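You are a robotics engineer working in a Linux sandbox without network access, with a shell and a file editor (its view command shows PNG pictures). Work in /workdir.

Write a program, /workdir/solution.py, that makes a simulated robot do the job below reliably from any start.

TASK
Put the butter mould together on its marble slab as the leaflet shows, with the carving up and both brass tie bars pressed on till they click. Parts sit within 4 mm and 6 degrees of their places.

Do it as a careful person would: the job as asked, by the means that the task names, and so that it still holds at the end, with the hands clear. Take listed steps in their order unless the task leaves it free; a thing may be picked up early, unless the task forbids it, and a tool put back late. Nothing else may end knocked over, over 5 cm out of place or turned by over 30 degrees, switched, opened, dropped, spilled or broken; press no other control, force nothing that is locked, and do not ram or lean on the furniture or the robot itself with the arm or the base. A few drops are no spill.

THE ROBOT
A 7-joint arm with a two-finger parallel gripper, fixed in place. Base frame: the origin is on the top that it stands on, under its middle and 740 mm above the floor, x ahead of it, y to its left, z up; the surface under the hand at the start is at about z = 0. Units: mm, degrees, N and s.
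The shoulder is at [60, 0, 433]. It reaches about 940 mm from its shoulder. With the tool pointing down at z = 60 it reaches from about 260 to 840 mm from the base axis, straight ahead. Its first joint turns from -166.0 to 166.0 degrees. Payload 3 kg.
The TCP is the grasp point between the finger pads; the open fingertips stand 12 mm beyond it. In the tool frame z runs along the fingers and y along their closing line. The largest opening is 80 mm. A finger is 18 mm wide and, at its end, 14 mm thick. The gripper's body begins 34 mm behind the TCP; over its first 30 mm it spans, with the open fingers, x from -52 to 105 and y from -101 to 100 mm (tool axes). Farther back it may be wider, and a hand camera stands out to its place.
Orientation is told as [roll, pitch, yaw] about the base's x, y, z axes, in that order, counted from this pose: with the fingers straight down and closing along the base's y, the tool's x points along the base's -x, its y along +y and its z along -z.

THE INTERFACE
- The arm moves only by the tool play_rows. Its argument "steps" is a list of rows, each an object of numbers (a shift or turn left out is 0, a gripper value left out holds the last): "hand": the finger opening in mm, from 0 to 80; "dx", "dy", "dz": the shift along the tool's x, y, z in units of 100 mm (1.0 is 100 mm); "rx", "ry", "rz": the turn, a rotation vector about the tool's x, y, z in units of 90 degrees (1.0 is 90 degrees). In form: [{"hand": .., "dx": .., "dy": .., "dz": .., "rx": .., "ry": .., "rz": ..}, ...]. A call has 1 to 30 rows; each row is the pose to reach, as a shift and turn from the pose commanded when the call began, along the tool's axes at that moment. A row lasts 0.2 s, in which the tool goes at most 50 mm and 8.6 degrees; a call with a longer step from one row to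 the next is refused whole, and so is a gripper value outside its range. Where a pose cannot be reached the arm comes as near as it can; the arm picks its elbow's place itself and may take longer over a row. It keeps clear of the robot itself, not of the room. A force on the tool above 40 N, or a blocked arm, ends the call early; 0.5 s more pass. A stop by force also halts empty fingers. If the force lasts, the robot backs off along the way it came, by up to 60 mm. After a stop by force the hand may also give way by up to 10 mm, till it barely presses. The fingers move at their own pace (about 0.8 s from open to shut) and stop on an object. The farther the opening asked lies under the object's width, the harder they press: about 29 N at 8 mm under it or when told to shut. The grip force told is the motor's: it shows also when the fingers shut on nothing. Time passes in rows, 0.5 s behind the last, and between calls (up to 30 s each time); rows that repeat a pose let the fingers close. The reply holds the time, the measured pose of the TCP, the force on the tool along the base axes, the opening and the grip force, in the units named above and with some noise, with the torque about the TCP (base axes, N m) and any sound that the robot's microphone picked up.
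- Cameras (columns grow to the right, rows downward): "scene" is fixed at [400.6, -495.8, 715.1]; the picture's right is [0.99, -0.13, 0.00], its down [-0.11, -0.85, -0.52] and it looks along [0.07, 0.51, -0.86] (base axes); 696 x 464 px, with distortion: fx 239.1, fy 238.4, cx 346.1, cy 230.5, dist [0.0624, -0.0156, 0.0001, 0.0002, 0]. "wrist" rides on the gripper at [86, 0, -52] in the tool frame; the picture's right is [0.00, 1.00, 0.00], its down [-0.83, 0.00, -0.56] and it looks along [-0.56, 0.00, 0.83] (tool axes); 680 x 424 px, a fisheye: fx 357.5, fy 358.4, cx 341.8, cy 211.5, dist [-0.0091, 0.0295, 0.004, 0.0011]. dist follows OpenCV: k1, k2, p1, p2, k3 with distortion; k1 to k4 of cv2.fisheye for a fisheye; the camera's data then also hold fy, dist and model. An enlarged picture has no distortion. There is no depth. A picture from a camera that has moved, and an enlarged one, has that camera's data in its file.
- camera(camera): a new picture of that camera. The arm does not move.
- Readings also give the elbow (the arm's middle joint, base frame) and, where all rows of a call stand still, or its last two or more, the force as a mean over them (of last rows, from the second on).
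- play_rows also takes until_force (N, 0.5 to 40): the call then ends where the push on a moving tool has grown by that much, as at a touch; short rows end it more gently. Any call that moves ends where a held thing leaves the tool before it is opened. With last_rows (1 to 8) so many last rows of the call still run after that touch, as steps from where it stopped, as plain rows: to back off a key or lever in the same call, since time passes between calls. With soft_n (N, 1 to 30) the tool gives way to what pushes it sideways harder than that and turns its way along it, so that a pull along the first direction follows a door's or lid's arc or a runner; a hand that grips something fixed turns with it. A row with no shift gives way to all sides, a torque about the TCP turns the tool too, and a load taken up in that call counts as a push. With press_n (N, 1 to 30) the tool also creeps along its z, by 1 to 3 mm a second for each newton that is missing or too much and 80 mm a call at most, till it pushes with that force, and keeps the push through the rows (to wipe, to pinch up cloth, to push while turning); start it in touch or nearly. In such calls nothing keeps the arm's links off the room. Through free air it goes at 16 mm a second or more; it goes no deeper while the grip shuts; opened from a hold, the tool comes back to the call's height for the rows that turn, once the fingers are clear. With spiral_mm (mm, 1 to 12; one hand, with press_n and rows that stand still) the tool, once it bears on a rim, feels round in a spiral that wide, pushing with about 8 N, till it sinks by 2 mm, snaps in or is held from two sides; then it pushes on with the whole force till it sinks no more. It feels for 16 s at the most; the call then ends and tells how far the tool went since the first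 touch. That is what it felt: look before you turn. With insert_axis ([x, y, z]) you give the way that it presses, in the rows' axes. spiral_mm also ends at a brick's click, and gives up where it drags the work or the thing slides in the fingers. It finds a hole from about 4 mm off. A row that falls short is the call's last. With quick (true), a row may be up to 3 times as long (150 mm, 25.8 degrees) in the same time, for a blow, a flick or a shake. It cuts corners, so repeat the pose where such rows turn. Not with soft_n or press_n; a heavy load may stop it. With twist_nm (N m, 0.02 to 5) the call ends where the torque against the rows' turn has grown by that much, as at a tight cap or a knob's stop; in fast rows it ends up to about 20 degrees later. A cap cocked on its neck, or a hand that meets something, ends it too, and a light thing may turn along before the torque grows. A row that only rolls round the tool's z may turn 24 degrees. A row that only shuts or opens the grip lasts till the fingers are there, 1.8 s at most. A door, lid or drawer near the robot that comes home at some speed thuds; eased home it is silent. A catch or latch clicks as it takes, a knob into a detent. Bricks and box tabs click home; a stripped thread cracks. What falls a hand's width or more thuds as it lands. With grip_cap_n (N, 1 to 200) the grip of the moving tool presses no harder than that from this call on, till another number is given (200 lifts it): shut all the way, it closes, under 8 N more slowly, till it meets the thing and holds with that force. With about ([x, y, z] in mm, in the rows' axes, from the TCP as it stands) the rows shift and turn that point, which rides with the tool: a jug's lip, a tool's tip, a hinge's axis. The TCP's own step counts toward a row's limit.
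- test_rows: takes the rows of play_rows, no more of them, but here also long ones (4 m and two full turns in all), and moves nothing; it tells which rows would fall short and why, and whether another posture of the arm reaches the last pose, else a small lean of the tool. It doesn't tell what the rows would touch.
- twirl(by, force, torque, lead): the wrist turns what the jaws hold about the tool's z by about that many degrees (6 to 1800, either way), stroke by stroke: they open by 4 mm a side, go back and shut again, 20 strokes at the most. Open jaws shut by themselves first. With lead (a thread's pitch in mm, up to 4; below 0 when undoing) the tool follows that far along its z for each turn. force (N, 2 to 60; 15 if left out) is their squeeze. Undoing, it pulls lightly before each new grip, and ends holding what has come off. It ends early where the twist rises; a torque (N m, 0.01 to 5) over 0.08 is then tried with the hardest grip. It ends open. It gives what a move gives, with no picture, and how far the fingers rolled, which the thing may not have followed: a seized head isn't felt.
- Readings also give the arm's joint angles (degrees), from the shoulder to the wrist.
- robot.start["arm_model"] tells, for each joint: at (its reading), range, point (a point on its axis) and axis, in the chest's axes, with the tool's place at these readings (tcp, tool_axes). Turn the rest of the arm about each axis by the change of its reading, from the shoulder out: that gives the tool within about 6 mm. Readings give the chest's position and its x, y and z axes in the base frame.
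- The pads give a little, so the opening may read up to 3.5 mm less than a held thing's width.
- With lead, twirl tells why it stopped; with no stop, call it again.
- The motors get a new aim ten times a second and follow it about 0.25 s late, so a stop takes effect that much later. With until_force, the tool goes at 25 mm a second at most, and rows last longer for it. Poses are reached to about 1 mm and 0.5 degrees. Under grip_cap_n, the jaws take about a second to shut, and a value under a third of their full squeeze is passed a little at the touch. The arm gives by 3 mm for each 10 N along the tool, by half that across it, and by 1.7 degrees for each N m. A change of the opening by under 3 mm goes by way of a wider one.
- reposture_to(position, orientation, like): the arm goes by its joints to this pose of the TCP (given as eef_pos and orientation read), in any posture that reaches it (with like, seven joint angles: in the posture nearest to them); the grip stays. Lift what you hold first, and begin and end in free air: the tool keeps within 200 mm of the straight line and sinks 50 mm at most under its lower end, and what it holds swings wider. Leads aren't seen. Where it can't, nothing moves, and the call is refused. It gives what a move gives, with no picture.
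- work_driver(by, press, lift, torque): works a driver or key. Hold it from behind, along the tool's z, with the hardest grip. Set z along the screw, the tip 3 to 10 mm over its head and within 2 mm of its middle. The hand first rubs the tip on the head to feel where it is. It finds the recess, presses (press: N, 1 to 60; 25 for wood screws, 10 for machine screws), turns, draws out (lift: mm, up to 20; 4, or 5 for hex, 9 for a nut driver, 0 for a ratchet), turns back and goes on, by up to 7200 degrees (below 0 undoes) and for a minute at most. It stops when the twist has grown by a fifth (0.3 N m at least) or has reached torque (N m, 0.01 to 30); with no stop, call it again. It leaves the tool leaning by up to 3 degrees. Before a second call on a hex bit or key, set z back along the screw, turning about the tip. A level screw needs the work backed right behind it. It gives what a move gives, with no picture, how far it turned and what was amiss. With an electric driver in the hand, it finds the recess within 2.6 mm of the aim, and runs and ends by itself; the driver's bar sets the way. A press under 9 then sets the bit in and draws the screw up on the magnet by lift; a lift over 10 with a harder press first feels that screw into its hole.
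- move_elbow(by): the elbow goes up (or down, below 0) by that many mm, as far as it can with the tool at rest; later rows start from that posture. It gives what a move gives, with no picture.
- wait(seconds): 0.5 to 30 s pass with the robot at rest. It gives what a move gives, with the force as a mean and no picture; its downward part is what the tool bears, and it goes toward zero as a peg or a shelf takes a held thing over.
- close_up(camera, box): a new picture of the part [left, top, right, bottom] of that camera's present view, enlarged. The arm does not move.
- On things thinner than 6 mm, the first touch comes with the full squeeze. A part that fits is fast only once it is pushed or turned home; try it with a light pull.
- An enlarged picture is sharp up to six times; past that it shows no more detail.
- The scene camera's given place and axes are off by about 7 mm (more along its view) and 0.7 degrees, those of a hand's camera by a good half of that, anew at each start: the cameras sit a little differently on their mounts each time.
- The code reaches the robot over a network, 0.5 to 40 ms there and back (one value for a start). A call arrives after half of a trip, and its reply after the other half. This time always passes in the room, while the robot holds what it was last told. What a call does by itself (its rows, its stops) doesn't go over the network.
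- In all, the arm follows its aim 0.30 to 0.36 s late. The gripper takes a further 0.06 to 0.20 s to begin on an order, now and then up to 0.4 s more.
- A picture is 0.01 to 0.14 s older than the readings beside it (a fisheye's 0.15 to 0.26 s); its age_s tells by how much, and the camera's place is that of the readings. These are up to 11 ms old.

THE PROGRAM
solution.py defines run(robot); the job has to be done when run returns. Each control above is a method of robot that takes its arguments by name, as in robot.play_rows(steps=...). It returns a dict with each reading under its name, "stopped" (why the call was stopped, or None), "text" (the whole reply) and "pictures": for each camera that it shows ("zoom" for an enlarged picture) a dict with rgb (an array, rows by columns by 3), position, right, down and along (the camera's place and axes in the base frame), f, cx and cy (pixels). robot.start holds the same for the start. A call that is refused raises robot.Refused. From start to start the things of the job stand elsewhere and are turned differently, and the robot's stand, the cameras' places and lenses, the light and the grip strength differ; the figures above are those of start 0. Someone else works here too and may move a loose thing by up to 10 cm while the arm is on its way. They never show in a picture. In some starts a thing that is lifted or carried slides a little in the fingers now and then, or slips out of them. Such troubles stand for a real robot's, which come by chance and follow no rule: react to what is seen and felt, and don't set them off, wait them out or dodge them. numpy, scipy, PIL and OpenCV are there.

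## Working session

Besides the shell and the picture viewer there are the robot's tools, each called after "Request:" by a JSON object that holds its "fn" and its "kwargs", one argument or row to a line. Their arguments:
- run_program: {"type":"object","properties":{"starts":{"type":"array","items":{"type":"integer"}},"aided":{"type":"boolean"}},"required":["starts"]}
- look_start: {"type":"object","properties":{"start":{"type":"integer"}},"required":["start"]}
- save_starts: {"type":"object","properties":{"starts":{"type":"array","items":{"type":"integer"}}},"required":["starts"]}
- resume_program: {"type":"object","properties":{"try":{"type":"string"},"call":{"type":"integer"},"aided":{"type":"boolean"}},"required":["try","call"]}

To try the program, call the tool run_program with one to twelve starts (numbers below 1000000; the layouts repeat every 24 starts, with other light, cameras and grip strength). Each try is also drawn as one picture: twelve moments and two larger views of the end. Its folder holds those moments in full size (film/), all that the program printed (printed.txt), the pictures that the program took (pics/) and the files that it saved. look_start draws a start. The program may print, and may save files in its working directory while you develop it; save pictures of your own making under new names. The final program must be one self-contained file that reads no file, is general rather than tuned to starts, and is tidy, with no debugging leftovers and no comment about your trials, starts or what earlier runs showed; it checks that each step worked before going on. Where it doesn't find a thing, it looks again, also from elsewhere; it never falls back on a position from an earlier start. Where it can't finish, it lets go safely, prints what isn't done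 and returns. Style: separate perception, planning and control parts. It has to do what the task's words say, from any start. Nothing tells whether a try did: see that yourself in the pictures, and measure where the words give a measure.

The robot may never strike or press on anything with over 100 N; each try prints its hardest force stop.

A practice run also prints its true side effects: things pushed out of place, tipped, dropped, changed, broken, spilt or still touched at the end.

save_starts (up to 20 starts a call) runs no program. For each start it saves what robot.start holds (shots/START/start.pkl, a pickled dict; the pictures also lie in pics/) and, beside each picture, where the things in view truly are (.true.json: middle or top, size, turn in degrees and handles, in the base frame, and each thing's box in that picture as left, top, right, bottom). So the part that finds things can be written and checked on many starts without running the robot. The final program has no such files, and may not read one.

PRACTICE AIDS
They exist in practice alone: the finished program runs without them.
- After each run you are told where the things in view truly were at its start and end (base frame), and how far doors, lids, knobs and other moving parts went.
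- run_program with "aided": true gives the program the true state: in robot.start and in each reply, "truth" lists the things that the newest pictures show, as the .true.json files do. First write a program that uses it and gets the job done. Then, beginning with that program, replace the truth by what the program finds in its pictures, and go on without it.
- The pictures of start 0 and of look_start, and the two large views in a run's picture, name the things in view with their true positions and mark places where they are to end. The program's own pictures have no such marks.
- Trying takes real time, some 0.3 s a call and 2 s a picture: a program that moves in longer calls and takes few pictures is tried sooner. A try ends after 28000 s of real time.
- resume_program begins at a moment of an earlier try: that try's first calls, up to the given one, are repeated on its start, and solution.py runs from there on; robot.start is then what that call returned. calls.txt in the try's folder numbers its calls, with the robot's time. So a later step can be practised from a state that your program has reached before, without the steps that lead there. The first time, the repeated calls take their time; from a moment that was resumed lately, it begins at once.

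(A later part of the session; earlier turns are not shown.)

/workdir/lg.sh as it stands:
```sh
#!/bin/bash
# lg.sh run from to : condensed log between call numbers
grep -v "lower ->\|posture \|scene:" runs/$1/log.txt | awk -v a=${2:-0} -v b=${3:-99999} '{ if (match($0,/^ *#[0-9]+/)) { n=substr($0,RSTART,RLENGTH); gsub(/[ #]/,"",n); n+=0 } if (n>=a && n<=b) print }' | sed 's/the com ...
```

```bash
cd /workdir && sed -n 318,392p src/e_planning.py; ./lg.sh 028_start70 | W=170 head -120 | cut -c1-170
```

```text
        """The poses, one row apart, of the lowest clear way round the shoulder between two roomy poses; else None."""
        ends = [self.kinematics.polar(start), self.kinematics.polar(end)]
        for height, radius in itertools.product((0, 150, 200, 260, 340, 420, 500), (None, 440, 340, 540)):
            corners = np.repeat(ends, 2, axis=0)
            for corner in corners[1:3]:
                corner[1:3] = radius or corner[1], max(corner[2], height)
            poses = [pose for leg in zip(corners, corners[1:]) for pose in self.kinematics.arc(*leg)]
            if (all(self.is_airy(pose, start, end) for pose in poses[:-1])
                    and all(self.posture(pose) is not None for pose in poses[:-1])):
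                return poses
        return None

    def is_airy(self, pose, start, end):
        """Whether a pose of a route has room to spare; less will do near the route's ends."""
        travelled = min(np.linalg.norm((pose - other)[:3, 3]) for other in (start, end))
        floor = min(CRUISE - 5, self.lowest(start) + 0.5 * travelled - 5)
        return self.lowest(pose) > floor and self.fits(pose, min(15.0, 0.15 * travelled - 2))

    def viewpoint(self, target, distance, yaw, pitch):
        """A roomy pose that looks at the target about as asked; None if there is none."""
        options = itertools.product((0, 25, -25, 50, -50, 90, -90, 180), (0, 15, -15, -30, 30), (0, 35, -35, 70, -70),
                                    (1.0, 1.3, 1.7))
        for swerve, nod, spin, farther in sorted(options, key=lambda way: np.abs(way) @ (0.5, 1, 0.2, 60)):
            pose = camera_pose(target, distance * farther, yaw + swerve, pitch + nod, spin)
            bearing, radius = self.kinematics.polar(pose)[:2]
            if (radius > 230 and abs(bearing - self.kinematics.bearing(target)) < 60 and abs(bearing) < 135
                    and lean_of(pose) < 46 and self.lowest(pose) > CRUISE + 15 and self.fits(pose, 25)
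                    and not any(block.hides((pose @ CAMERA)[:3, 3], target[None], 0)[0] for block in ROBOT_FOOT)
                    and self.roomy_posture(pose) is not None):
                return pose
        return None


class Planner:
    """Chooses grasps, seats and places for the parts."""

    def __init__(self, kinematics, scene):
        self.kinematics = kinematics
        self.scene = scene
        self.shunned = []       # poses of the tool that it was kept from reaching

    def clearance(self, opening, *without, load=()):
        return Clearance(self.kinematics, self.scene.obstacles(*without), opening, load)

    def is_shunned(self, pose):
        return any(is_near(pose, other, 20, 12) for other in self.shunned)

    # ---- grasps

    def upright_grasps(self, part):
        """All ways of holding an upright part from above, the plainest first."""
        handling, grasps = HANDLING[part.shape], []
        far = np.linalg.norm((part.pose[:3, 3] - self.kinematics.shoulder)[:2]) > 700
        for height, offset, yaw, pitch, roll in itertools.product(
                handling.heights, handling.offsets, handling.yaws, PITCHES, handling.rolls if far else (0,)):
            rise = 9 * abs(np.sin(np.radians(pitch))) * (height < 2 * FINGERTIP)
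            centre = turn(z=yaw) @ shift(-offset, 0, height + rise)
            grip = centre @ turn(y=pitch) @ TOOL_DOWN
            awkwardness = (abs(offset - handling.offsets[0]) / 3 + abs(pitch) + 3 * abs(roll)
                           + height - handling.heights[0] + self.kinematics.wrist_turn(part.pose @ grip) / 60)
            grasps.append(Grasp(part, centre @ turn(x=roll) @ turn(y=pitch) @ TOOL_DOWN, grip, awkwardness))
        return sorted(grasps, key=lambda grasp: grasp.awkwardness) if part.attitude() == UPRIGHT else []

    def turning_grasps(self, part, goal):
        """All ways of holding a part so that it can be put down in the attitude `goal`, or a better one."""
        shape, grasps = part.shape, []
        floor = max(lowest(part.blocks()), 0) + 2
        rests = [rest for rest in RESTS[shape] if attitude(shape, rest) <= goal]
        for pinch in (pinch for pinch in pinches(shape) if abs((part.pose @ pinch)[2, 1]) < 0.6):
            upward = unit((part.pose @ pinch)[2, :3] * (1, 0, 1))
            lever = np.linalg.norm((inverse(shape.middle()) @ pinch)[:3, 3])
            for angle, flip in itertools.product(range(0, 360, 5), (0, 180)):
                heading = turn(y=angle) @ turn(z=flip)
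                tool = part.pose @ pinch @ heading
                if lean_of(tool) > STEEPEST:
#0 t0 explore()
#1 t1 survey()
#41 t60 calibrate()
 carved plate -> True [-0. -0. 0. -0. 0. -0.] sup 0.66 n683 d0.2
 butter press -> True [ 0.7 -0.1 0. 0. 0. -0.1] sup 0.64 n800 d0.2
#66 t103 take(G(carved plate at [264.2 -25.4] grip [30. 0. 16.6] [ 0. 10. 0.] roll 0))
 carved plate -> True [ 0.6 -0.2 0. -0. -0. -0.1] sup 0.83 n285 d0.1
 orient ['0.325', '0.000'] up [ -0. -0. 100.]
#81 t138 line_up(P([ 0. 0. 24.] 0))
Trying again: the hand was held up on its way
#86 t146 put_aside()
 carved plate -> True [-0. 0.4 0.2 -0. -0.3 0.3] sup 0.80 n344 d0.4
#93 t154 put_down(P([347.4 240.9 0. ] 60))
#103 t171 search(carved plate, [347.4 240.9 20. ])
 fallen carved plate -> [345.2 242.4 8. ] att 2 up [ 0. -0. -100.] true ([346.0, 241.0, 8.0], 0, [0.0, 16.0])
 fallen carved plate -> [345.3 242.3 8. ] att 2 up [ -0. 0. -100.] true ([346.0, 241.0, 8.0], 0, [0.0, 16.0])
 orient ['0.000', '0.308'] up [ -0. -0. 100.]
#125 t218 take(G(carved plate at [345.3 242.3] grip [ 0. 0. 15.] [0. 0. 0.] roll 0))
 carved plate -> True [-0.4 -0.5 0. 0. -0. -0.1] sup 0.90 n264 d0.1
 orient ['0.227', '0.000'] up [ 0. 0. 100.]
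Trying again: the hand was held up on its way
#135 t244 take(G(carved plate at [345.5 241.7] grip [ 0. 0. 15.] [ 0. 0. 180.] roll 0))
 carved plate -> True [0.5 0.5 0. 0. 0. 0. ] sup 0.93 n260 d0.1
 orient ['0.330', '0.000'] up [ 0. 0. 100.]
Trying again: the hand was held up on its way
#147 t264 take(G(carved plate at [345.3 242.4] grip [-30. 0. 15.] [0. 0. 0.] roll 0))
 carved plate -> True [-0.3 -0.6 0. 0. -0. 0. ] sup 0.96 n204 d0.1
 orient ['0.219', '0.000'] up [ 0. 0. 100.]
Trying again: the hand was held up on its way
#160 t287 take(G(carved plate at [345.7 241.8] grip [30. -0. 15.] [ 0. 0. 180.] roll 0))
 carved plate -> True [ 0.1 0.8 0. -0. 0. -0.1] sup 0.95 n204 d0.1
 orient ['0.363', '0.000'] up [ 0. 0. 100.]
Trying again: the hand was held up on its way
#173 t310 take(G(carved plate at [345.1 242.4] grip [ 0. 0. 18.1] [ 0. 20. 0.] roll 0))
 carved plate -> True [-0.2 -0.7 0. -0. -0. 0.1] sup 0.94 n162 d0.1
 orient ['0.336', '0.000'] up [ 0. 0. 100.]
Trying again: the hand was held up on its way
#186 t332 take(G(carved plate at [345.5 241.8] grip [30. 0. 16.6] [ 0. -10. 0.] roll 0))
 carved plate -> True [-0.4 -0.1 0. -0. -0. -0.1] sup 0.88 n277 d0.1
 orient ['0.206', '0.000'] up [ 0. 0. 100.]
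Trying again: the hand was held up on its way
#196 t346 take(G(carved plate at [345.5 241.4] grip [ 0. 0. 18.1] [ 31.3 -0. 177.3] roll 0))
 carved plate -> True [ 1. 0.4 -0. 0. -0. -0. ] sup 0.92 n204 d0.1
 orient ['0.363', '0.000'] up [ 0. 0. 100.]
Trying again: the hand was held up on its way
#208 t369 take(G(carved plate at [345.6 242.5] grip [-30. 0. 16.6] [ 15.7 -0. 179.3] roll 0))
 carved plate -> True [ 0. 0. 0. 0. -0. 0.] sup 0.90 n273 d0.1
 orient ['0.356', '0.000'] up [ 0. 0. 100.]
Trying again: the hand was held up on its way
#215 t381 take(G(carved plate at [345.6 242.6] grip [-30. 0. 18.1] [ 0. 20. 0.] roll 0))
 carved plate -> True [-0.2 -0.1 -0. -0. 0. 0.1] sup 0.86 n190 d0.1
 orient ['0.283', '0.000'] up [ 0. 0. 100.]
Trying again: the hand was held up on its way
#228 t404 take(G(carved plate at [345.6 242.3] grip [-15. 0. 20.8] [ 0. 40. 0.] roll 0))
 carved plate -> True [-0.3 -0.6 0. 0. -0. 0. ] sup 0.96 n162 d0.1
 orient ['0.303', '0.000'] up [ 0. 0. 100.]
Trying again: the hand was held up on its way
#237 t418 take(G(carved plate at [345.9 241.8] grip [30. 0. 16.6] [ 0. 10. 0.] roll 0))
 carved plate -> True [-0.4 0.4 0. 0. -0. -0.1] sup 0.88 n297 d0.1
 orient ['0.308', '0.000'] up [ 0. 0. 100.]
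Trying again: the hand was held up on its way
#247 t435 take(G(carved plate at [345.4 241.6] grip [30. -0. 18.1] [ 31.3 -0. 177.3] roll 0))
 carved plate -> True [ 0.7 0.5 0. 0. 0. -0.1] sup 0.95 n204 d0.1
 orient ['0.373', '0.000'] up [ 0. 0. 100.]
Trying again: the hand was held up on its way
#260 t461 take(G(carved plate at [345.3 242.5] grip [30. 0. 19.5] [ 0. 30. 0.] roll 0))
 carved plate -> True [-0.4 -0.6 0. 0. 0. 0.1] sup 0.96 n162 d0.1
 orient ['0.334', '0.000'] up [ 0. 0. 100.]
Trying again: the hand was held up on its way
#272 t486 take(G(carved plate at [345.7 241.9] grip [-27. 0. 18.] [ 7.9 -0. -179.8] roll 0))
 carved plate -> True [ 0.6 0.6 0. -0. 0. -0. ] sup 0.91 n275 d0.1
 orient ['0.347', '0.000'] up [ 0. 0. 100.]
Trying again: the hand was held up on its way
#288 t517 take(G(carved plate at [345.4 242.7] grip [42. 0. 18.] [ 23.5 -0. -178.5] roll 0))
 carved plate -> True [-0.2 -0.1 0. -0. 0. 0. ] sup 0.96 n190 d0.1
 orient ['0.327', '0.000'] up [ 0. 0. 100.]
Trying again: the hand was held up on its way
#298 t534 take(G(carved plate at [345.4 242.5] grip [-27. 0. 18.] [ -39. 0. -175.7] roll 0))
 carved plate -> True [ 0.1 0.1 -0. 0. -0. -0.1] sup 0.91 n276 d0.1
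 orient ['0.371', '0.000'] up [ 0. 0. 100.]
Trying again: the hand was held up on its way
#309 t552 take(G(carved plate at [345.4 242.7] grip [-42. 0. 18.] [ 0. 35. 0.] roll 0))
 carved plate -> True [-0.4 -0.7 0. -0. -0. 0.2] sup 0.94 n162 d0.1
 orient ['0.345', '0.000'] up [ 0. 0. 100.]
Trying again: the hand was held up on its way
#327 t584 take(G(carved plate at [345.8 242. ] grip [27. 0. 18.] [ 0. 45. 0.] roll 0))
 carved plate -> True [-0.7 -0.1 -0. 0. -0. -0.1] sup 0.80 n190 d0.1
 orient ['0.330', '0.000'] up [ 0. 0. 100.]
Trying again: the hand was held up on its way
Trying again: the carved plate cannot be reached
#336 t604 search(carved plate, [345.5 241.3 20. ])
 fallen carved plate -> [345.3 242.4 8. ] att 0 up [ 0. -0. 100.] true ([346.0, 241.0, 8.0], 0, [0.0, 16.0])
 fallen carved plate -> [345.3 242.3 8. ] att 0 up [ -0. -0. 100.] true ([346.0, 241.0, 8.0], 0, [0.0, 16.0])
 orient ['0.309', '0.000'] up [ -0. -0. 100.]
#359 t684 take(G(carved plate at [345.3 242.3] grip [ 0. 0. 15.] [ 0. 0. 180.] roll 0))
 carved plate -> True [ 0.5 0.4 0. 0. 0. -0.1] sup 0.93 n261 d0.1
 orient ['0.235', '0.000'] up [ -0. 0. 100.]
Trying again: the hand was held up on its way
#369 t709 take(G(carved plate at [345.4 241.7] grip [ 0. 0. 15.] [0. 0. 0.] roll 0))
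 carved plate -> True [-0.7 -0.6 0. -0. 0. 0. ] sup 0.93 n259 d0.1
 orient ['0.334', '0.000'] up [ -0. -0. 100.]
Trying again: the hand was held up on its way
#382 t731 take(G(carved plate at [345.3 242.6] grip [30. -0. 15.] [ 0. 0. 180.] roll 0))
 carved plate -> True [ 0.3 0.6 0. -0. 0. -0. ] sup 0.97 n204 d0.1
 orient ['0.214', '0.000'] up [ -0. -0. 100.]
Trying again: the hand was held up on its way
#395 t754 take(G(carved plate at [345.7 242. ] grip [-30. 0. 15.] [ 0. 0. 180.] roll 0))
 carved plate -> True [ 0.3 0. 0. 0. 0. -0. ] sup 0.85 n279 d0.1
 orient ['0.253', '0.000'] up [ -0. -0. 100.]
Trying again: the hand was held up on its way
#405 t768 take(G(carved plate at [345.5 241.7] grip [-30. 0. 15.] [0. 0. 0.] roll 0))
 carved plate -> True [-0.5 -0.6 0. -0. -0. -0. ] sup 0.96 n204 d0.1
 orient ['0.354', '0.000'] up [ -0. -0. 100.]
Trying again: the hand was held up on its way
#418 t790 withdraw()
Not done: 1 carved plate not in place; 2 side board not in place; 2 end board not in place; 2 tie bar not in place; 1 butter press not in place; the last check
END calls 425 t 804.1 cpu 208
```

```bash
cd /workdir && W=190 ./lg.sh 028_start58 230 520 | grep -v "mould ->\|seating\|orient" | head -70
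```

```text
#234 t510 take(G(side board at [221. 701.8] grip [-12. 0. 38.] [0. 0. 0.] roll 0))
 side board -> True [ 1.3 0.6 0. -0. -0. -0.1] sup 0.95 n222 d0.2
#246 t533 line_up(P([ 0. -39. 24.] 0))
 FORCED DROP side board at [244.1 414.4 150.8] room 49 tilt [4.1 3.7 0. ]
Trying again: the side board slipped out of the fingers
#253 t546 search(side board, [250.9 424. 20. ])
 fallen side board -> [249.7 422. 72.1] att 0 up [26. 19. 95.] true ([251.0, 422.0, 73.0], 19, [24.0, 121.0])
#266 t572 search(end board, [265. 458. 20.])
 fallen end board -> None true ([266.0, 461.0, 32.0], 10, [6.0, 59.0])
#277 t600 survey()
 fallen end board -> None true ([263.0, 502.0, 32.0], 0, [6.0, 58.0])
 fallen end board -> None true ([263.0, 502.0, 32.0], 0, [6.0, 58.0])
 fallen end board -> None true ([266.0, 461.0, 32.0], 10, [6.0, 59.0])
No end board was found so far.
#354 t756 search(end board, [261.3 501.9 20. ])
 fallen end board -> None true ([263.0, 502.0, 32.0], 0, [6.0, 58.0])
#365 t781 survey()
 fallen end board -> None true ([263.0, 502.0, 32.0], 0, [6.0, 58.0])
 fallen end board -> None true ([263.0, 502.0, 32.0], 0, [6.0, 58.0])
 fallen end board -> None true ([266.0, 461.0, 32.0], 10, [6.0, 59.0])
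No end board was found so far.
#442 t934 take(G(side board at [249. 430.4] grip [-12. 0. 38.] [0. 0. 0.] roll 0))
 side board -> True [ 0.2 0. -0.1 -0. -0. -0. ] sup 0.89 n220 d0.2
#457 t970 line_up(P([ 0. -39. 24.] 0))
 side board -> True [-0.4 0.1 0.7 -0.3 0.1 -0.4] sup 0.87 n115 d0.6
 side board -> True [ 0.2 0. -0. -0.1 -0.1 0.1] sup 0.87 n116 d0.6
#476 t989 insert(P([ 0. -39. 24.] 0))
#485 t1009 take(G(side board at [370.8 369.1] grip [30. -0. 38.] [ 0. 0. 180.] roll 0))
 side board -> True [-1.5 0.8 0. 0. 0. -0.1] sup 0.94 n227 d0.2
#495 t1029 line_up(P([ 0. 39. 24.] 180))
 side board -> True [ 1.3 -0. -0.1 0.2 -0.1 -0.5] sup 0.89 n129 d0.7
 side board -> True [-0.3 -0. 0.2 -0. -0. 0.1] sup 0.86 n131 d0.7
#511 t1047 insert(P([ 0. 39. 24.] 180))
#515 t1059 feel_in()
 #516 play_rows pos [187.4, 354.8, 62.7] op 17.9: the tool went since the first touch: [0.3, 0.2, -12.0] | stopped in row 3: it sank and bears again, or is held from two sides; 
```

```bash
cd /workdir && W=190 ./lg.sh 028_start62 360 900 | grep -v "mould ->\|seating\|orient" | head -60; echo; W=190 ./lg.sh 028_start50 420 900 | grep -v "mould ->\|seating\|orient" | head -60
```

```text
#381 t722 take(G(end board at [ 690.1 -167.4] grip [-0. -9. 26.] [ 69.3 69.3 -69.3] roll 0))
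 end board -> True [-0.4 0. -0.1 0. 0.1 0. ] sup 0.72 n128 d0.2
#392 t755 put_aside()
 end board -> True [ 0.4 0.3 -1.9 0.6 0. -0.2] sup 0.70 n133 d0.3
#397 t792 put_down(P([654.4 -57.5 5. ] 180))
#404 t806 take(G(end board at [654.4 -57.5] grip [ -0. -11.3 12. ] [107.3 107.3 -33.8] roll 0))
 end board -> True [ 0.2 0. 0.7 -0. -0.4 0. ] sup 0.75 n157 d0.2
Trying again: the hand was held up on its way
#416 t827 take(G(end board at [654.2 -58.2] grip [-0. -9. 26.] [90. -0. -0.] roll 0))
 end board -> True [ 0.3 0. 0. -0. 0.2 0. ] sup 0.85 n149 d0.2
#430 t856 put_aside()
 end board -> True [ 1.2 0.8 -0.6 0. -0.1 -0.4] sup 0.71 n123 d0.3
#432 t887 put_down(P([654.4 -57.5 5. ] 180))
#439 t902 take(G(end board at [654.4 -57.5] grip [-0. -9. 26.] [ 69.3 -69.3 69.3] roll 0))
 end board -> True [-0.9 0. -0. -0. -0.1 -0. ] sup 0.68 n157 d0.2
#457 t938 put_aside()
 end board -> True [ 0.7 0.2 0.9 -0.1 -0.3 -0.1] nofit 0.14/1.1 0.40/0.8
#459 t969 put_down(P([654.4 -57.5 5. ] 180))
#465 t983 take(G(end board at [654.4 -57.5] grip [-0. -9. 26.] [ 69.3 -69.3 69.3] roll 0))
 end board -> True [ 0.6 0. -1. -0. 0.2 -0. ] sup 0.71 n157 d0.2
#473 t1001 put_aside()
 end board -> True [ 0.7 0. 1. -0.2 -0.1 -0.3] nofit 0.12/1.1 0.38/0.8
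#475 t1032 put_down(P([654.4 -57.5 5. ] 180))
#481 t1046 take(G(end board at [654.4 -57.5] grip [-0. -9. 26.] [ 69.3 -69.3 69.3] roll 0))
 end board -> True [ 0.1 0. -1.5 -0. -0.1 -0. ] sup 0.70 n157 d0.2
#489 t1064 put_aside()
 end board -> True [ 0.3 0.2 0.5 -0.3 -0.2 -0.1] sup 0.57 n132 d0.4
#491 t1095 put_down(P([654.4 -57.5 5. ] 180))
#499 t1110 take(G(end board at [654.4 -57.5] grip [-0. -9. 26.] [ 69.3 -69.3 69.3] roll 0))
 end board -> True [ 0.4 0. -0.9 -0. 0.4 -0. ] sup 0.71 n157 d0.2
#508 t1129 put_aside()
 end board -> True [ 0.6 -0.2 0.9 0. -0.2 -0.3] sup 0.59 n134 d0.4
#510 t1160 put_down(P([654.4 -57.5 5. ] 180))
#521 t1178 take(G(end board at [654.4 -57.5] grip [-0. -9. 26.] [ 69.3 -69.3 69.3] roll 0))
 end board -> True [-0.2 0. -0.6 -0. 0.4 0. ] sup 0.68 n157 d0.2
#535 t1202 put_aside()
 end board -> True [ 0.4 0.3 0.5 -0.1 -0.1 -0.1] sup 0.57 n132 d0.4
#537 t1233 put_down(P([654.4 -57.5 5. ] 180))
#543 t1246 take(G(end board at [654.4 -57.5] grip [-0. -9. 26.] [ 69.3 -69.3 69.3] roll 0))
 end board -> True [ 1.1 0. 0.6 -0. -0.1 -0. ] sup 0.70 n157 d0.2
#556 t1269 put_aside()
 end board -> True [ 0.5 0.3 0.6 -0.2 0.1 -0.2] nofit 0.13/1.1 0.39/0.7
#558 t1300 put_down(P([654.4 -57.5 5. ] 180))
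#564 t1314 take(G(end board at [654.4 -57.5] grip [-0. -9. 26.] [ 69.3 -69.3 69.3] roll 0))
 end board -> True [ 0.1 0. -0.7 -0. -0.1 0. ] sup 0.71 n157 d0.2
#572 t1332 put_aside()
 end board -> True [ 0.6 -0.3 0.4 -0. -0.2 -0.2] sup 0.58 n134 d0.4
#574 t1363 put_down(P([654.4 -57.5 5. ] 180))
#581 t1378 take(G(end board at [654.4 -57.5] grip [-0. -9. 26.] [ 69.3 -69.3 69.3] roll 0))
 end board -> True [ 0.3 0. -0.4 -0. 0. 0. ] sup 0.71 n157 d0.2
#589 t1396 put_aside()
 end board -> True [ 0.8 0.1 0.6 -0.2 -0.3 -0.2] sup 0.57 n132 d0.4
#591 t1426 put_down(P([654.4 -57.5 5. ] 180))
#599 t1442 take(G(end board at [654.4 -57.5] grip [-0. -9. 26.] [ 69.3 -69.3 69.3] roll 0))
 end board -> True [ 0.3 0. -1.1 -0. 0.3 -0. ] sup 0.69 n157 d0.2
#608 t1461 put_aside()
 end board -> True [ 0.4 0.1 1.2 0.2 0.2 -0.2] nofit 0.13/1.1 0.41/0.8
#610 t1492 put_down(P([654.4 -57.5 5.1] 180))
#619 t1509 take(G(end board at [654.4 -57.5] grip [-0. -9. 26.] [ 69.3 -69.3 69.3] roll 0))
 end board -> True [ 0.7 0. -1.1 -0. -0.3 -0. ] sup 0.72 n157 d0.2

#426 t840 put_aside()
 end board -> True [-0. -1.2 0.9 -8.6 -0.7 0.4] sup 0.73 n133 d0.7
#431 t876 put_aside()
 end board -> True [-0.1 -0.3 -0.6 -0.1 0.2 -0. ] sup 0.71 n133 d0.6
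#434 t908 put_down(P([ 24.9 710.9 5. ] 150))
#446 t926 take(G(end board at [ 24.9 710.9] grip [-0. -9. 26.] [ 69.3 -69.3 69.3] roll 0))
 end board -> True [-1.1 0. -0.9 -0. 0.7 0. ] sup 0.70 n157 d0.2
#455 t946 put_aside()
 end board -> True [-0.6 -0.1 0.6 -0.7 0. 0. ] sup 0.61 n134 d0.4
#458 t978 put_down(P([ 24.9 710.9 5. ] 150))
#470 t996 take(G(end board at [ 24.9 710.9] grip [-0. -9. 26.] [ 69.3 -69.3 69.3] roll 0))
 end board -> True [-0.4 0. -1.8 -0. 0. -0. ] sup 0.75 n157 d0.2
#479 t1015 put_aside()
 end board -> True [-0.6 -0.4 1. -0.4 0. 0.2] nofit 0.06/1.1 0.22/1.1
#481 t1046 put_down(P([ 24.9 710.9 5. ] 150))
#491 t1063 take(G(end board at [ 24.9 710.9] grip [-0. -9. 26.] [ 69.3 -69.3 69.3] roll 0))
 end board -> True [-0. 0. -1. -0. 0.1 -0. ] sup 0.77 n157 d0.2
#502 t1084 put_aside()
 end board -> True [-0.5 -0.5 0.7 -0.7 -0.2 0.1] sup 0.56 n133 d0.4
#504 t1114 put_down(P([ 24.9 710.9 5. ] 150))
#511 t1128 take(G(end board at [ 24.9 710.9] grip [-0. -9. 26.] [ 69.3 -69.3 69.3] roll 0))
 end board -> True [-0.1 0. -0.5 -0. 0.3 -0. ] sup 0.76 n157 d0.2
#520 t1147 put_aside()
 end board -> True [-0.5 -0.6 0.4 -0.4 0. -0. ] sup 0.57 n133 d0.4
#522 t1178 put_down(P([ 24.9 710.9 5. ] 150))
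 #524 play_rows pos [11.7, 690.0, 26.7] op 0.0: stopped in row 8: the held thing left the tool; 
Trying again: the end board slipped out of the fingers
#525 t1185 search(end board, [ 11.7 689. 20. ])
 fallen end board -> [ 11.6 688.9 5. ] att 2 up [ -0. 100. 0.] true ([11.0, 689.0, 5.0], 90, [0.0, 10.0])
 fallen end board -> [ 11.7 688.8 5. ] att 2 up [ 0. -100. 0.] true ([11.0, 689.0, 5.0], 90, [0.0, 10.0])
#548 t1230 take(G(end board at [ 24.9 711.3] grip [-0. -9. 26.] [ 69.3 -69.3 69.3] roll 0))
 end board -> True [-0.2 0. -0.3 -0. 0.2 -0. ] sup 0.73 n157 d0.2
#557 t1259 put_aside()
 end board -> True [-0.6 -0.2 1. -0.3 -0.2 0.1] sup 0.56 n133 d0.4
#559 t1290 put_down(P([ 24.9 710.9 5. ] 150))
#566 t1304 take(G(end board at [ 24.9 710.9] grip [-0. -9. 26.] [ 69.3 -69.3 69.3] roll 0))
 end board -> True [-0.2 0. -1.3 -0. 0.1 -0. ] sup 0.78 n157 d0.2
#575 t1323 put_aside()
 end board -> True [-0.6 0.1 0.8 -0.4 -0.2 0. ] sup 0.59 n134 d0.4
#577 t1354 put_down(P([ 24.9 710.9 5. ] 150))
#584 t1368 take(G(end board at [ 24.9 710.9] grip [-0. -9. 26.] [ 69.3 -69.3 69.3] roll 0))
 end board -> True [-0.4 0. -0.9 -0. 0.4 0. ] sup 0.76 n157 d0.2
#592 t1386 put_aside()
 end board -> True [-0.5 -0.5 0.6 -1. -0.1 0.1] sup 0.60 n134 d0.4
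#594 t1417 put_down(P([ 24.9 710.9 5. ] 150))
#606 t1435 take(G(end board at [ 24.9 710.9] grip [-0. -9. 26.] [ 69.3 -69.3 69.3] roll 0))
 end board -> True [-0.4 0. -0.5 -0. 0.1 0. ] sup 0.75 n157 d0.2
#615 t1454 put_aside()
 end board -> True [-0.5 -0.2 0.8 -0.7 -0.4 0.2] sup 0.57 n132 d0.5
#617 t1485 put_down(P([ 24.9 710.9 5. ] 150))
#624 t1499 take(G(end board at [ 24.9 710.9] grip [-0. -9. 26.] [ 69.3 -69.3 69.3] roll 0))
 end board -> True [-0.4 0. -0.6 -0. 0.4 -0. ] sup 0.79 n157 d0.2
#633 t1518 put_aside()
 end board -> True [-0.5 -0.3 0.5 -0.9 0.1 0. ] sup 0.63 n132 d0.4
#635 t1549 put_down(P([ 24.9 710.9 5. ] 150))
#641 t1562 take(G(end board at [ 24.9 710.9] grip [-0. -9. 26.] [ 69.3 -69.3 69.3] roll 0))
 end board -> True [-0.4 0. -0.4 -0. -0.1 -0. ] sup 0.75 n157 d0.2
 #650 play_rows pos [12.8, 687.8, 36.0] op 0.0: stopped in row 7: the held thing left the tool; 
Trying again: the end board slipped out of the fingers
#652 t1583 search(end board, [ 12.9 688.1 20. ])
```

```bash
cd /workdir && cat dev.py dev_right.py; cat src/b_models.py
```

```text
import glob,pickle,sys,time,os
for _f in sorted(glob.glob('/workdir/src/*.py')): exec(compile(open(_f).read(),_f,'exec'))
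from PIL import Image
np.set_printoptions(precision=2,suppress=True,linewidth=170)
SH={'marble slab':SLAB,'carved plate':PLATE,'grooved side board':SIDE,'dark end board':END,'brass tie bar':BAR,'butter press':PRESS}
def true_pose(t):
    return flat_pose(*t['centre'][:2],t['foot_top_z'][0],t['yaw']+(90 if t['name'] in('dark end board','brass tie bar') else 0))
def draw(view,shape,pose,img=None,blocks=(),tol=0.5):
    img=view.rgb.astype(np.uint8).copy() if img is None else img
    p=EdgeProbe(view,shape,pose,3,blocks)
    if p.count:
        f,w=p.match(np.zeros(p.count),tol)
        for q,ww in zip(p.pixels,w): cv2.circle(img,tuple((q*16).round().astype(int)),20,(int(255*(1-ww)),0 if ww<.5 else 255,255 if ww>=.5 else 0),-1,cv2.LINE_AA,4)
    return img
def montage(ims,path,cols,size=None):
    ims=[Image.fromarray(i) for i in ims]
    if size:
        for i in ims: i.thumbnail((size,size))
    w=max(i.size[0] for i in ims); h=max(i.size[1] for i in ims)
    W=Image.new('RGB',(w*cols,h*((len(ims)+cols-1)//cols)))
    for k,i in enumerate(ims): W.paste(i,((k%cols)*w,(k//cols)*h))
    W.save(path)
def ortho(view,pose,xr,yr,z,ppm=10,grid=5):
    xs=np.arange(xr[0],xr[1],1/ppm); ys=np.arange(yr[1],yr[0],-1/ppm)
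    X,Y=np.meshgrid(xs,ys); P=transform(pose,np.dstack([X,Y,np.full_like(X,z)]))
    im=view.colours(view.project(P)).clip(0,255).astype(np.uint8)
    if grid:
        for x in range(int(np.ceil(xr[0]/grid))*grid,int(xr[1]),grid):
            u=int(round((x-xr[0])*ppm)); im[::4,u]=(255,0,0); cv2.putText(im,str(x),(u+1,10),0,0.35,(255,255,0))
        for y in range(int(np.ceil(yr[0]/grid))*grid+grid,int(yr[1]),grid):
            u=int(round((yr[1]-y)*ppm)); im[min(u,len(im)-1),::4]=(255,0,0); cv2.putText(im,str(y),(1,u-1),0,0.35,(255,255,0))
    return im

def layout(n):
    """all true things of layout n"""
    import json
    th={}
    fs=glob.glob('/workdir/shots/%d/pics/*.true.json'%n)+glob.glob('/workdir/shots/%d/pics/*.true.json'%(n+24))
    for f in fs:
        for t in json.load(open(f))['things']: th[(t['name'],round(t['centre'][0]/8),round(t['centre'][1]/8))]=t
    return list(th.values())
def cmp_scene(sc,truth):
    out=[]
    for th in sc.things():
        nm={'side board':'grooved side board','end board':'dark end board','tie bar':'brass tie bar','leaflet':'butter mould leaflet'}.get(th.shape.name,th.shape.name)
        Ts=[true_pose(t)@shift(y=-97*('leaflet' in nm)) for t in truth if t['name']==nm]
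        if not Ts: out.append(th.shape.name+' ?'); continue
        T=min(Ts,key=lambda T:np.linalg.norm(T[:3,3]-th.pose[:3,3])); d=inverse(T)@th.pose
        a=wrap(yaw_of(d),360 if th.shape in(SIDE,LEAFLET) else 180); e=np.linalg.norm(d[:3,3])
        bad=e>(5 if th.shape not in(LEAFLET,STAND) else 12) or abs(a)>3
        out.append(('!!' if bad else '')+'%s %.0f/%.0f'%(th.shape.name.split()[-2 if 'board'==th.shape.name.split()[-1] else -1],e,a))
    miss=[s.name for s in Scene.KIT if sc.missing(s)]
    return ', '.join(out)+('  MISSING '+str(miss) if miss else '')

import json
NAMES={s.name:s for s in (SLAB,PLATE,SIDE,END,BAR,PRESS,STAND,LEAFLET)}
def load_looks(run):
    L=pickle.load(open(run+'/looks.pkl','rb'))
    fs=sorted(glob.glob(run+'/pics/*_wrist.json'),key=lambda f:int(os.path.basename(f).split('_')[0]))[1:]
    for l,f in zip(L,fs[-len(L):]): l['file']=f[:-5]
    return L
def load_pic(f):
    p=json.load(open(f+'.json')); p['rgb']=np.array(Image.open(f+'.png').convert('RGB')); return p
def view_of(l):
    lens=Lens(); lens.mount=l['mount']; lens.table=l['table']
    return View(load_pic(l['file']),lens,moved(finger_blocks(l['opening']),l['tool'])+ROBOT_FOOT)
def scene_of(l):
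    sc=Scene(); held=None
    for name,pose,seat,h in l['things']:
        sh=NAMES[name] if name in NAMES else [s for s in globals().values() if isinstance(s,Shape) and s.name==name][0]
        t=Thing(sh,pose.copy(),seat)
        if sh is SLAB: sc.slab=t
        elif sh is LEAFLET: sc.leaflet=t
        elif sh is STAND: sc.stand=t
        else: sc.parts.append(t)
        if h: held=t
    return sc,held
"""planning-only check of the ways to right fallen parts at random places"""
from dev import *
src=open('dev_plan.py').read(); exec(src[src.index('def true_scene'):src.index('def plan_layout')])
seed=int(sys.argv[1]); rng=np.random.default_rng(seed); kinds=sys.argv[3:]
CASES={'side':(SIDE,turn(x=90)),'end':(END,turn(x=90)),'bar90':(BAR,turn(x=90)),'bar180':(BAR,turn(x=180)),'plate180':(PLATE,turn(x=180)),'plate90':(PLATE,turn(x=90)),'press':(PRESS,turn(x=77)),'pressend':(PRESS,turn(y=120))}
for trial in range(int(sys.argv[2])):
  for kind in kinds:
    n=int(rng.integers(24)); K=Kinematics(pickle.load(open('shots/%d/start.pkl'%n,'rb'))); sc=true_scene(n); P=Planner(K,sc)
    shape,head=CASES[kind]
    if not sc.loose(shape) or sc.slab is None: continue
    part=sc.loose(shape)[0]; p0=part.middle()
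    for k in range(200):
        c=p0+(sc.slab.pose[:3,3]-p0)*rng.random()**2+rng.normal(0,40,3)
        part.pose=flat_pose(c[0],c[1],0,rng.uniform(0,360))@shape.resting(head)
        if separation(part.blocks(),sc.obstacles(part)+ROBOT_FOOT)>1: break
    note='%s L%d r%.0f room %.0f: '%(kind,n,np.linalg.norm((part.middle()-K.shoulder)[:2]),separation(part.blocks(),sc.obstacles(part))); t=time.process_time()
    for step in range(7):
        if part.attitude()==UPRIGHT and P.grasp_for_seat(part): note+='OK'; break
        m,_=P.next_move([part]) or (None,None); away=None
        if m is None: note+='!!STUCK'; break
        if m.part is not part: away=part.middle(); note+='blocker '
        if isinstance(m,Slide): note+='%s%d '%('pull' if m.on_top else 'push',np.linalg.norm(m.step)); part.pose=shift(*m.step)@part.pose
        else:
            pl=P.parking(m.part,m.grip,away)
            if pl is None: note+='!!NOPLACE'; break
            note+='[%d>%d a%d] '%(lean_of(m.pick()),lean_of(pl@m.grip),attitude(m.part.shape,pl)); m.part.pose=m.part.shape.righted(levelled(m.part.shape,pl))
    else: note+='!!LOOP'
    print(note,'%.0fs'%(time.process_time()-t),flush=True)


# ======================================================================================
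# Models.  A part's frame has its origin in the middle of its underside, x along its length.
# ======================================================================================

SLAB_TOP = 24.0
PLATE_HEIGHT = 16.0
BOARD_HEIGHT = 52.0
STAND_FLOOR = 6.0
POST_X, POST_Y, POST_TOP = 75.0, 39.0, 85.0
GROOVE_X = 60.0
KNOB_HEIGHT, KNOB_RADIUS = 62.0, 16.8
EDGE_SPACING = 2.0


@dataclass(eq=False)
class Shape:
    """A thing's size, colour and solid blocks, and the lines that pictures are matched against.

    Each entry of `edges` is a point, the edge's direction and the normals of its two faces.
    Each entry of `rods` is a point on the axis of an upright round rod, and the rod's radius.
    """
    name: str
    size: tuple
    material: str
    blocks: list
    rounding: float = 0.3
    edges: np.ndarray = field(default_factory=lambda: np.zeros((0, 4, 3)))
    rods: np.ndarray = field(default_factory=lambda: np.zeros((0, 4)))
    knob: tuple = None                              # the height, radius and half height of an ellipsoid on the z axis
    members: list = field(default_factory=list)     # other shapes that are fixed to it, each with its pose
    reversible: bool = False                        # whether it is the same upside down

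    def middle(self):
        return shift(z=self.size[2] / 2)

    def turned(self, pose, heading):
        """The pose after a turn about the shape's own middle."""
        return pose @ self.middle() @ heading @ inverse(self.middle())

    def righted(self, pose):
        return self.turned(pose, turn(y=180)) if self.reversible and pose[2, 2] < 0 else pose

    def resting(self, heading):
        """The pose, with this heading, at which it touches the table and has its middle over the origin."""
        pose = heading @ inverse(self.middle())
        return shift(z=-lowest(moved(self.blocks, pose))) @ pose

    def add_edge(self, start, end, face, other_face):
        start, end = np.array(start, float), np.array(end, float)
        count = max(1, int(np.linalg.norm(end - start) / EDGE_SPACING))
        points = start + np.outer((np.arange(count) + 0.5) / count, end - start)
        self.edges = np.r_[self.edges, [[point, unit(end - start), face, other_face] for point in points]]

    def add_prism(self, outline, low, high):
        """The edges of an upright prism over a counter-clockwise outline."""
        corners = np.array([(x, y, 0.0) for x, y in outline])
        normals = np.cross(unit(np.roll(corners, -1, axis=0) - corners), UP)
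        for i, corner in enumerate(corners):
            following = corners[(i + 1) % len(corners)]
            inset = unit(following - corner) * 0.5
            self.add_edge(corner + inset + high * UP, following - inset + high * UP, UP, normals[i])
            self.add_edge(corner + inset + low * UP, following - inset + low * UP, -UP, normals[i])
            if np.cross(normals[i - 1], normals[i])[2] > 0:
                self.add_edge(corner + (low + 1) * UP, corner + (high - 1) * UP, normals[i - 1], normals[i])

    def add_drawing(self, outline, height):
        """Lines on a level face."""
        corners = np.array([(x, y, height) for x, y in outline], float)
        for corner, following in zip(corners, np.roll(corners, -1, axis=0)):
            self.add_edge(corner, following, UP, UP)

    def add_rod(self, x, y, radius, low, high):
        self.rods = np.r_[self.rods, [(x, y, z, radius) for z in np.arange(low, high, EDGE_SPACING)]]


def rectangle(length, width):
    return [(x * length / 2, y * width / 2) for x, y in ((-1, -1), (1, -1), (1, 1), (-1, 1))]


def block_shape(name, length, width, height, material, outline=None, **options):
    block = Box.spanning((-length / 2, length / 2), (-width / 2, width / 2), (0, height))
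    shape = Shape(name, (length, width, height), material, [block], **options)
    shape.add_prism(outline or rectangle(length, width), 0, height)
    return shape


def slab_shape():
    shape = block_shape("marble slab", 220, 140, SLAB_TOP, "marble", rounding=1.5)
    for x, y in rectangle(2 * POST_X, 2 * POST_Y):
        shape.blocks.append(Box.spanning((x - 3, x + 3), (y - 3, y + 3), (SLAB_TOP, POST_TOP)))
        shape.add_rod(x, y, 3.0, POST_TOP - 40, POST_TOP - 4)
    return shape


def plate_shape():
    """A carved line runs round the top."""
    shape = block_shape("carved plate", 108, 58, PLATE_HEIGHT, "wood")
    shape.add_drawing(rectangle(99.8, 49.4), PLATE_HEIGHT)
    shape.add_drawing(rectangle(97.0, 46.6), PLATE_HEIGHT)
    return shape


def side_board_shape():
    """The grooves are in the +y face; the holes for the posts are countersunk."""
    inner, outer = GROOVE_X - 5.8, GROOVE_X + 5.8
    half = [(85, -9), (85, 9), (outer, 9), (outer, 4), (inner, 4), (inner, 9)]
    outline = half + [(-x, y) for x, y in half[::-1]]
    shape = block_shape("side board", 170, 18, BOARD_HEIGHT, "wood", outline, reversible=True)
    lands = ((-85, -outer), (-inner, inner), (outer, 85))
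    shape.blocks = [Box.spanning(xs, ys, (0, BOARD_HEIGHT))
                    for xs, ys in [((-85, 85), (-9, 4))] + [(land, (-9, 9)) for land in lands]]
    angles = np.radians(np.arange(0, 360, 30))
    for x in (-POST_X, POST_X):
        shape.add_drawing(zip(x + 4.9 * np.cos(angles), 4.9 * np.sin(angles)), BOARD_HEIGHT)
    return shape


def press_shape():
    shape = block_shape("butter press", 108, 57.4, 11.8, "wood", rounding=0.8)
    shape.blocks += [Box.spanning((-r, r), (-r, r), zs) for r, zs in ((9, (10, 50)), (15, (50, 74)))]
    shape.knob = (KNOB_HEIGHT, KNOB_RADIUS, 13.0)
    return shape


def stand_shape():
    """A floor with rows of ribs, between which the boards stand."""
    shape = Shape("board stand", (190, 90, 18), "any wood", [Box.spanning((-95, 95), (-45, 45), (0, 18))])
    shape.add_prism(rectangle(190, 90), 0, STAND_FLOOR)
    for x, y in itertools.product((-85, -59, -33, -7, 19, 37, 63, 81), (-27.5, 27.5)):
        shape.add_prism(np.add(rectangle(6, 35), (x, y)), STAND_FLOOR, 18)
    return shape


SLAB = slab_shape()
PLATE = plate_shape()
SIDE = side_board_shape()
END = block_shape("end board", 68, 10, BOARD_HEIGHT, "dark wood", reversible=True)
BAR = block_shape("tie bar", 96, 16, 16, "brass")
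PRESS = press_shape()
STAND = stand_shape()

# The turns that leave a part's outline as it is, but tell in its grooves, its carving or its holes.
LOOKALIKES = {SIDE: [turn(), turn(z=180)], END: [turn()], PRESS: [turn()], PLATE: [turn(), turn(x=180)],
              BAR: [turn(x=roll) for roll in (0, 90, 180, 270)]}

# A part that has fallen over is brought upright again, if need be by way of standing on its end.
UPRIGHT, ON_END, LYING = range(3)
HEADINGS = (turn(), turn(y=180), turn(y=90), turn(y=-90), turn(x=90), turn(x=-90))


def attitude(shape, pose):
    if shape.righted(pose)[2, 2] > 0.75:
        return UPRIGHT
    return ON_END if abs(pose[2, 0]) > 0.75 and shape is not PRESS else LYING


def rests(shape):
    """The ways in which a part can be set on the table, the most upright first."""
    return sorted(map(shape.resting, HEADINGS[:1] if shape.knob else HEADINGS), key=lambda pose: attitude(shape, pose))


RESTS = {shape: rests(shape) for shape in LOOKALIKES}

# The leaflet's frame has its origin in the middle of its foot line; it leans back toward +y, where the wall is.
LEAFLET = Shape("leaflet", (420, 190, 265), "paper",
                [Box.spanning((-210, 210), (0, 100), (0, 306)).moved(turn(x=-30)),
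                 Box.spanning((-210, 210), (130, 200), (0, 265)),
                 Box.spanning((-1500, 1500), (212, 600), (0, 360))])

# The hand is given in the tool frame, the robot's foot in the base frame.
FINGERTIP = 12.0
WIDEST = 80.0
CAMERA = shift(86, 0, -52) @ turn(y=-34.1) @ turn(z=90)
HAND_BODY = [Box.spanning((-24, 24), (-101, 101), (-60, -34)), Box.spanning((-32, 32), (-101, 101), (-100, -60)),
             Box.spanning((-52, -30), (-18, 18), (-102, -56)), Box.spanning((72, 106), (-14, 14), (-80, -42)),
             Box.spanning((30, 90), (-10, 10), (-102, -66)), Box.spanning((-46, 46), (-104, 104), (-150, -100))]
ROBOT_FOOT = [Box.spanning((-215, 146), (-130, 215), (75, 100)), Box.spanning((-100, 100), (-100, 100), (0, 75)),
              Box.spanning((-100, 148), (-95, 95), (100, 400))]
MAST = Box.spanning((-205, -110), (110, 200), (100, 1200))
OVER_SLAB = Box.spanning((-105, 105), (-65, 65), (SLAB_TOP, 200))
TABLE = Box.spanning((-2000, 2000), (-2000, 2000), (-100, 0))


def finger_blocks(opening):
    layers = ((14, FINGERTIP, -12), (20, -12, -22), (26, -22, -34))
    return [Box.spanning((-9, 9), (side * opening / 2, side * (opening / 2 + thickness)), (low, high))
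            for side in (-1, 1) for thickness, low, high in layers]
```

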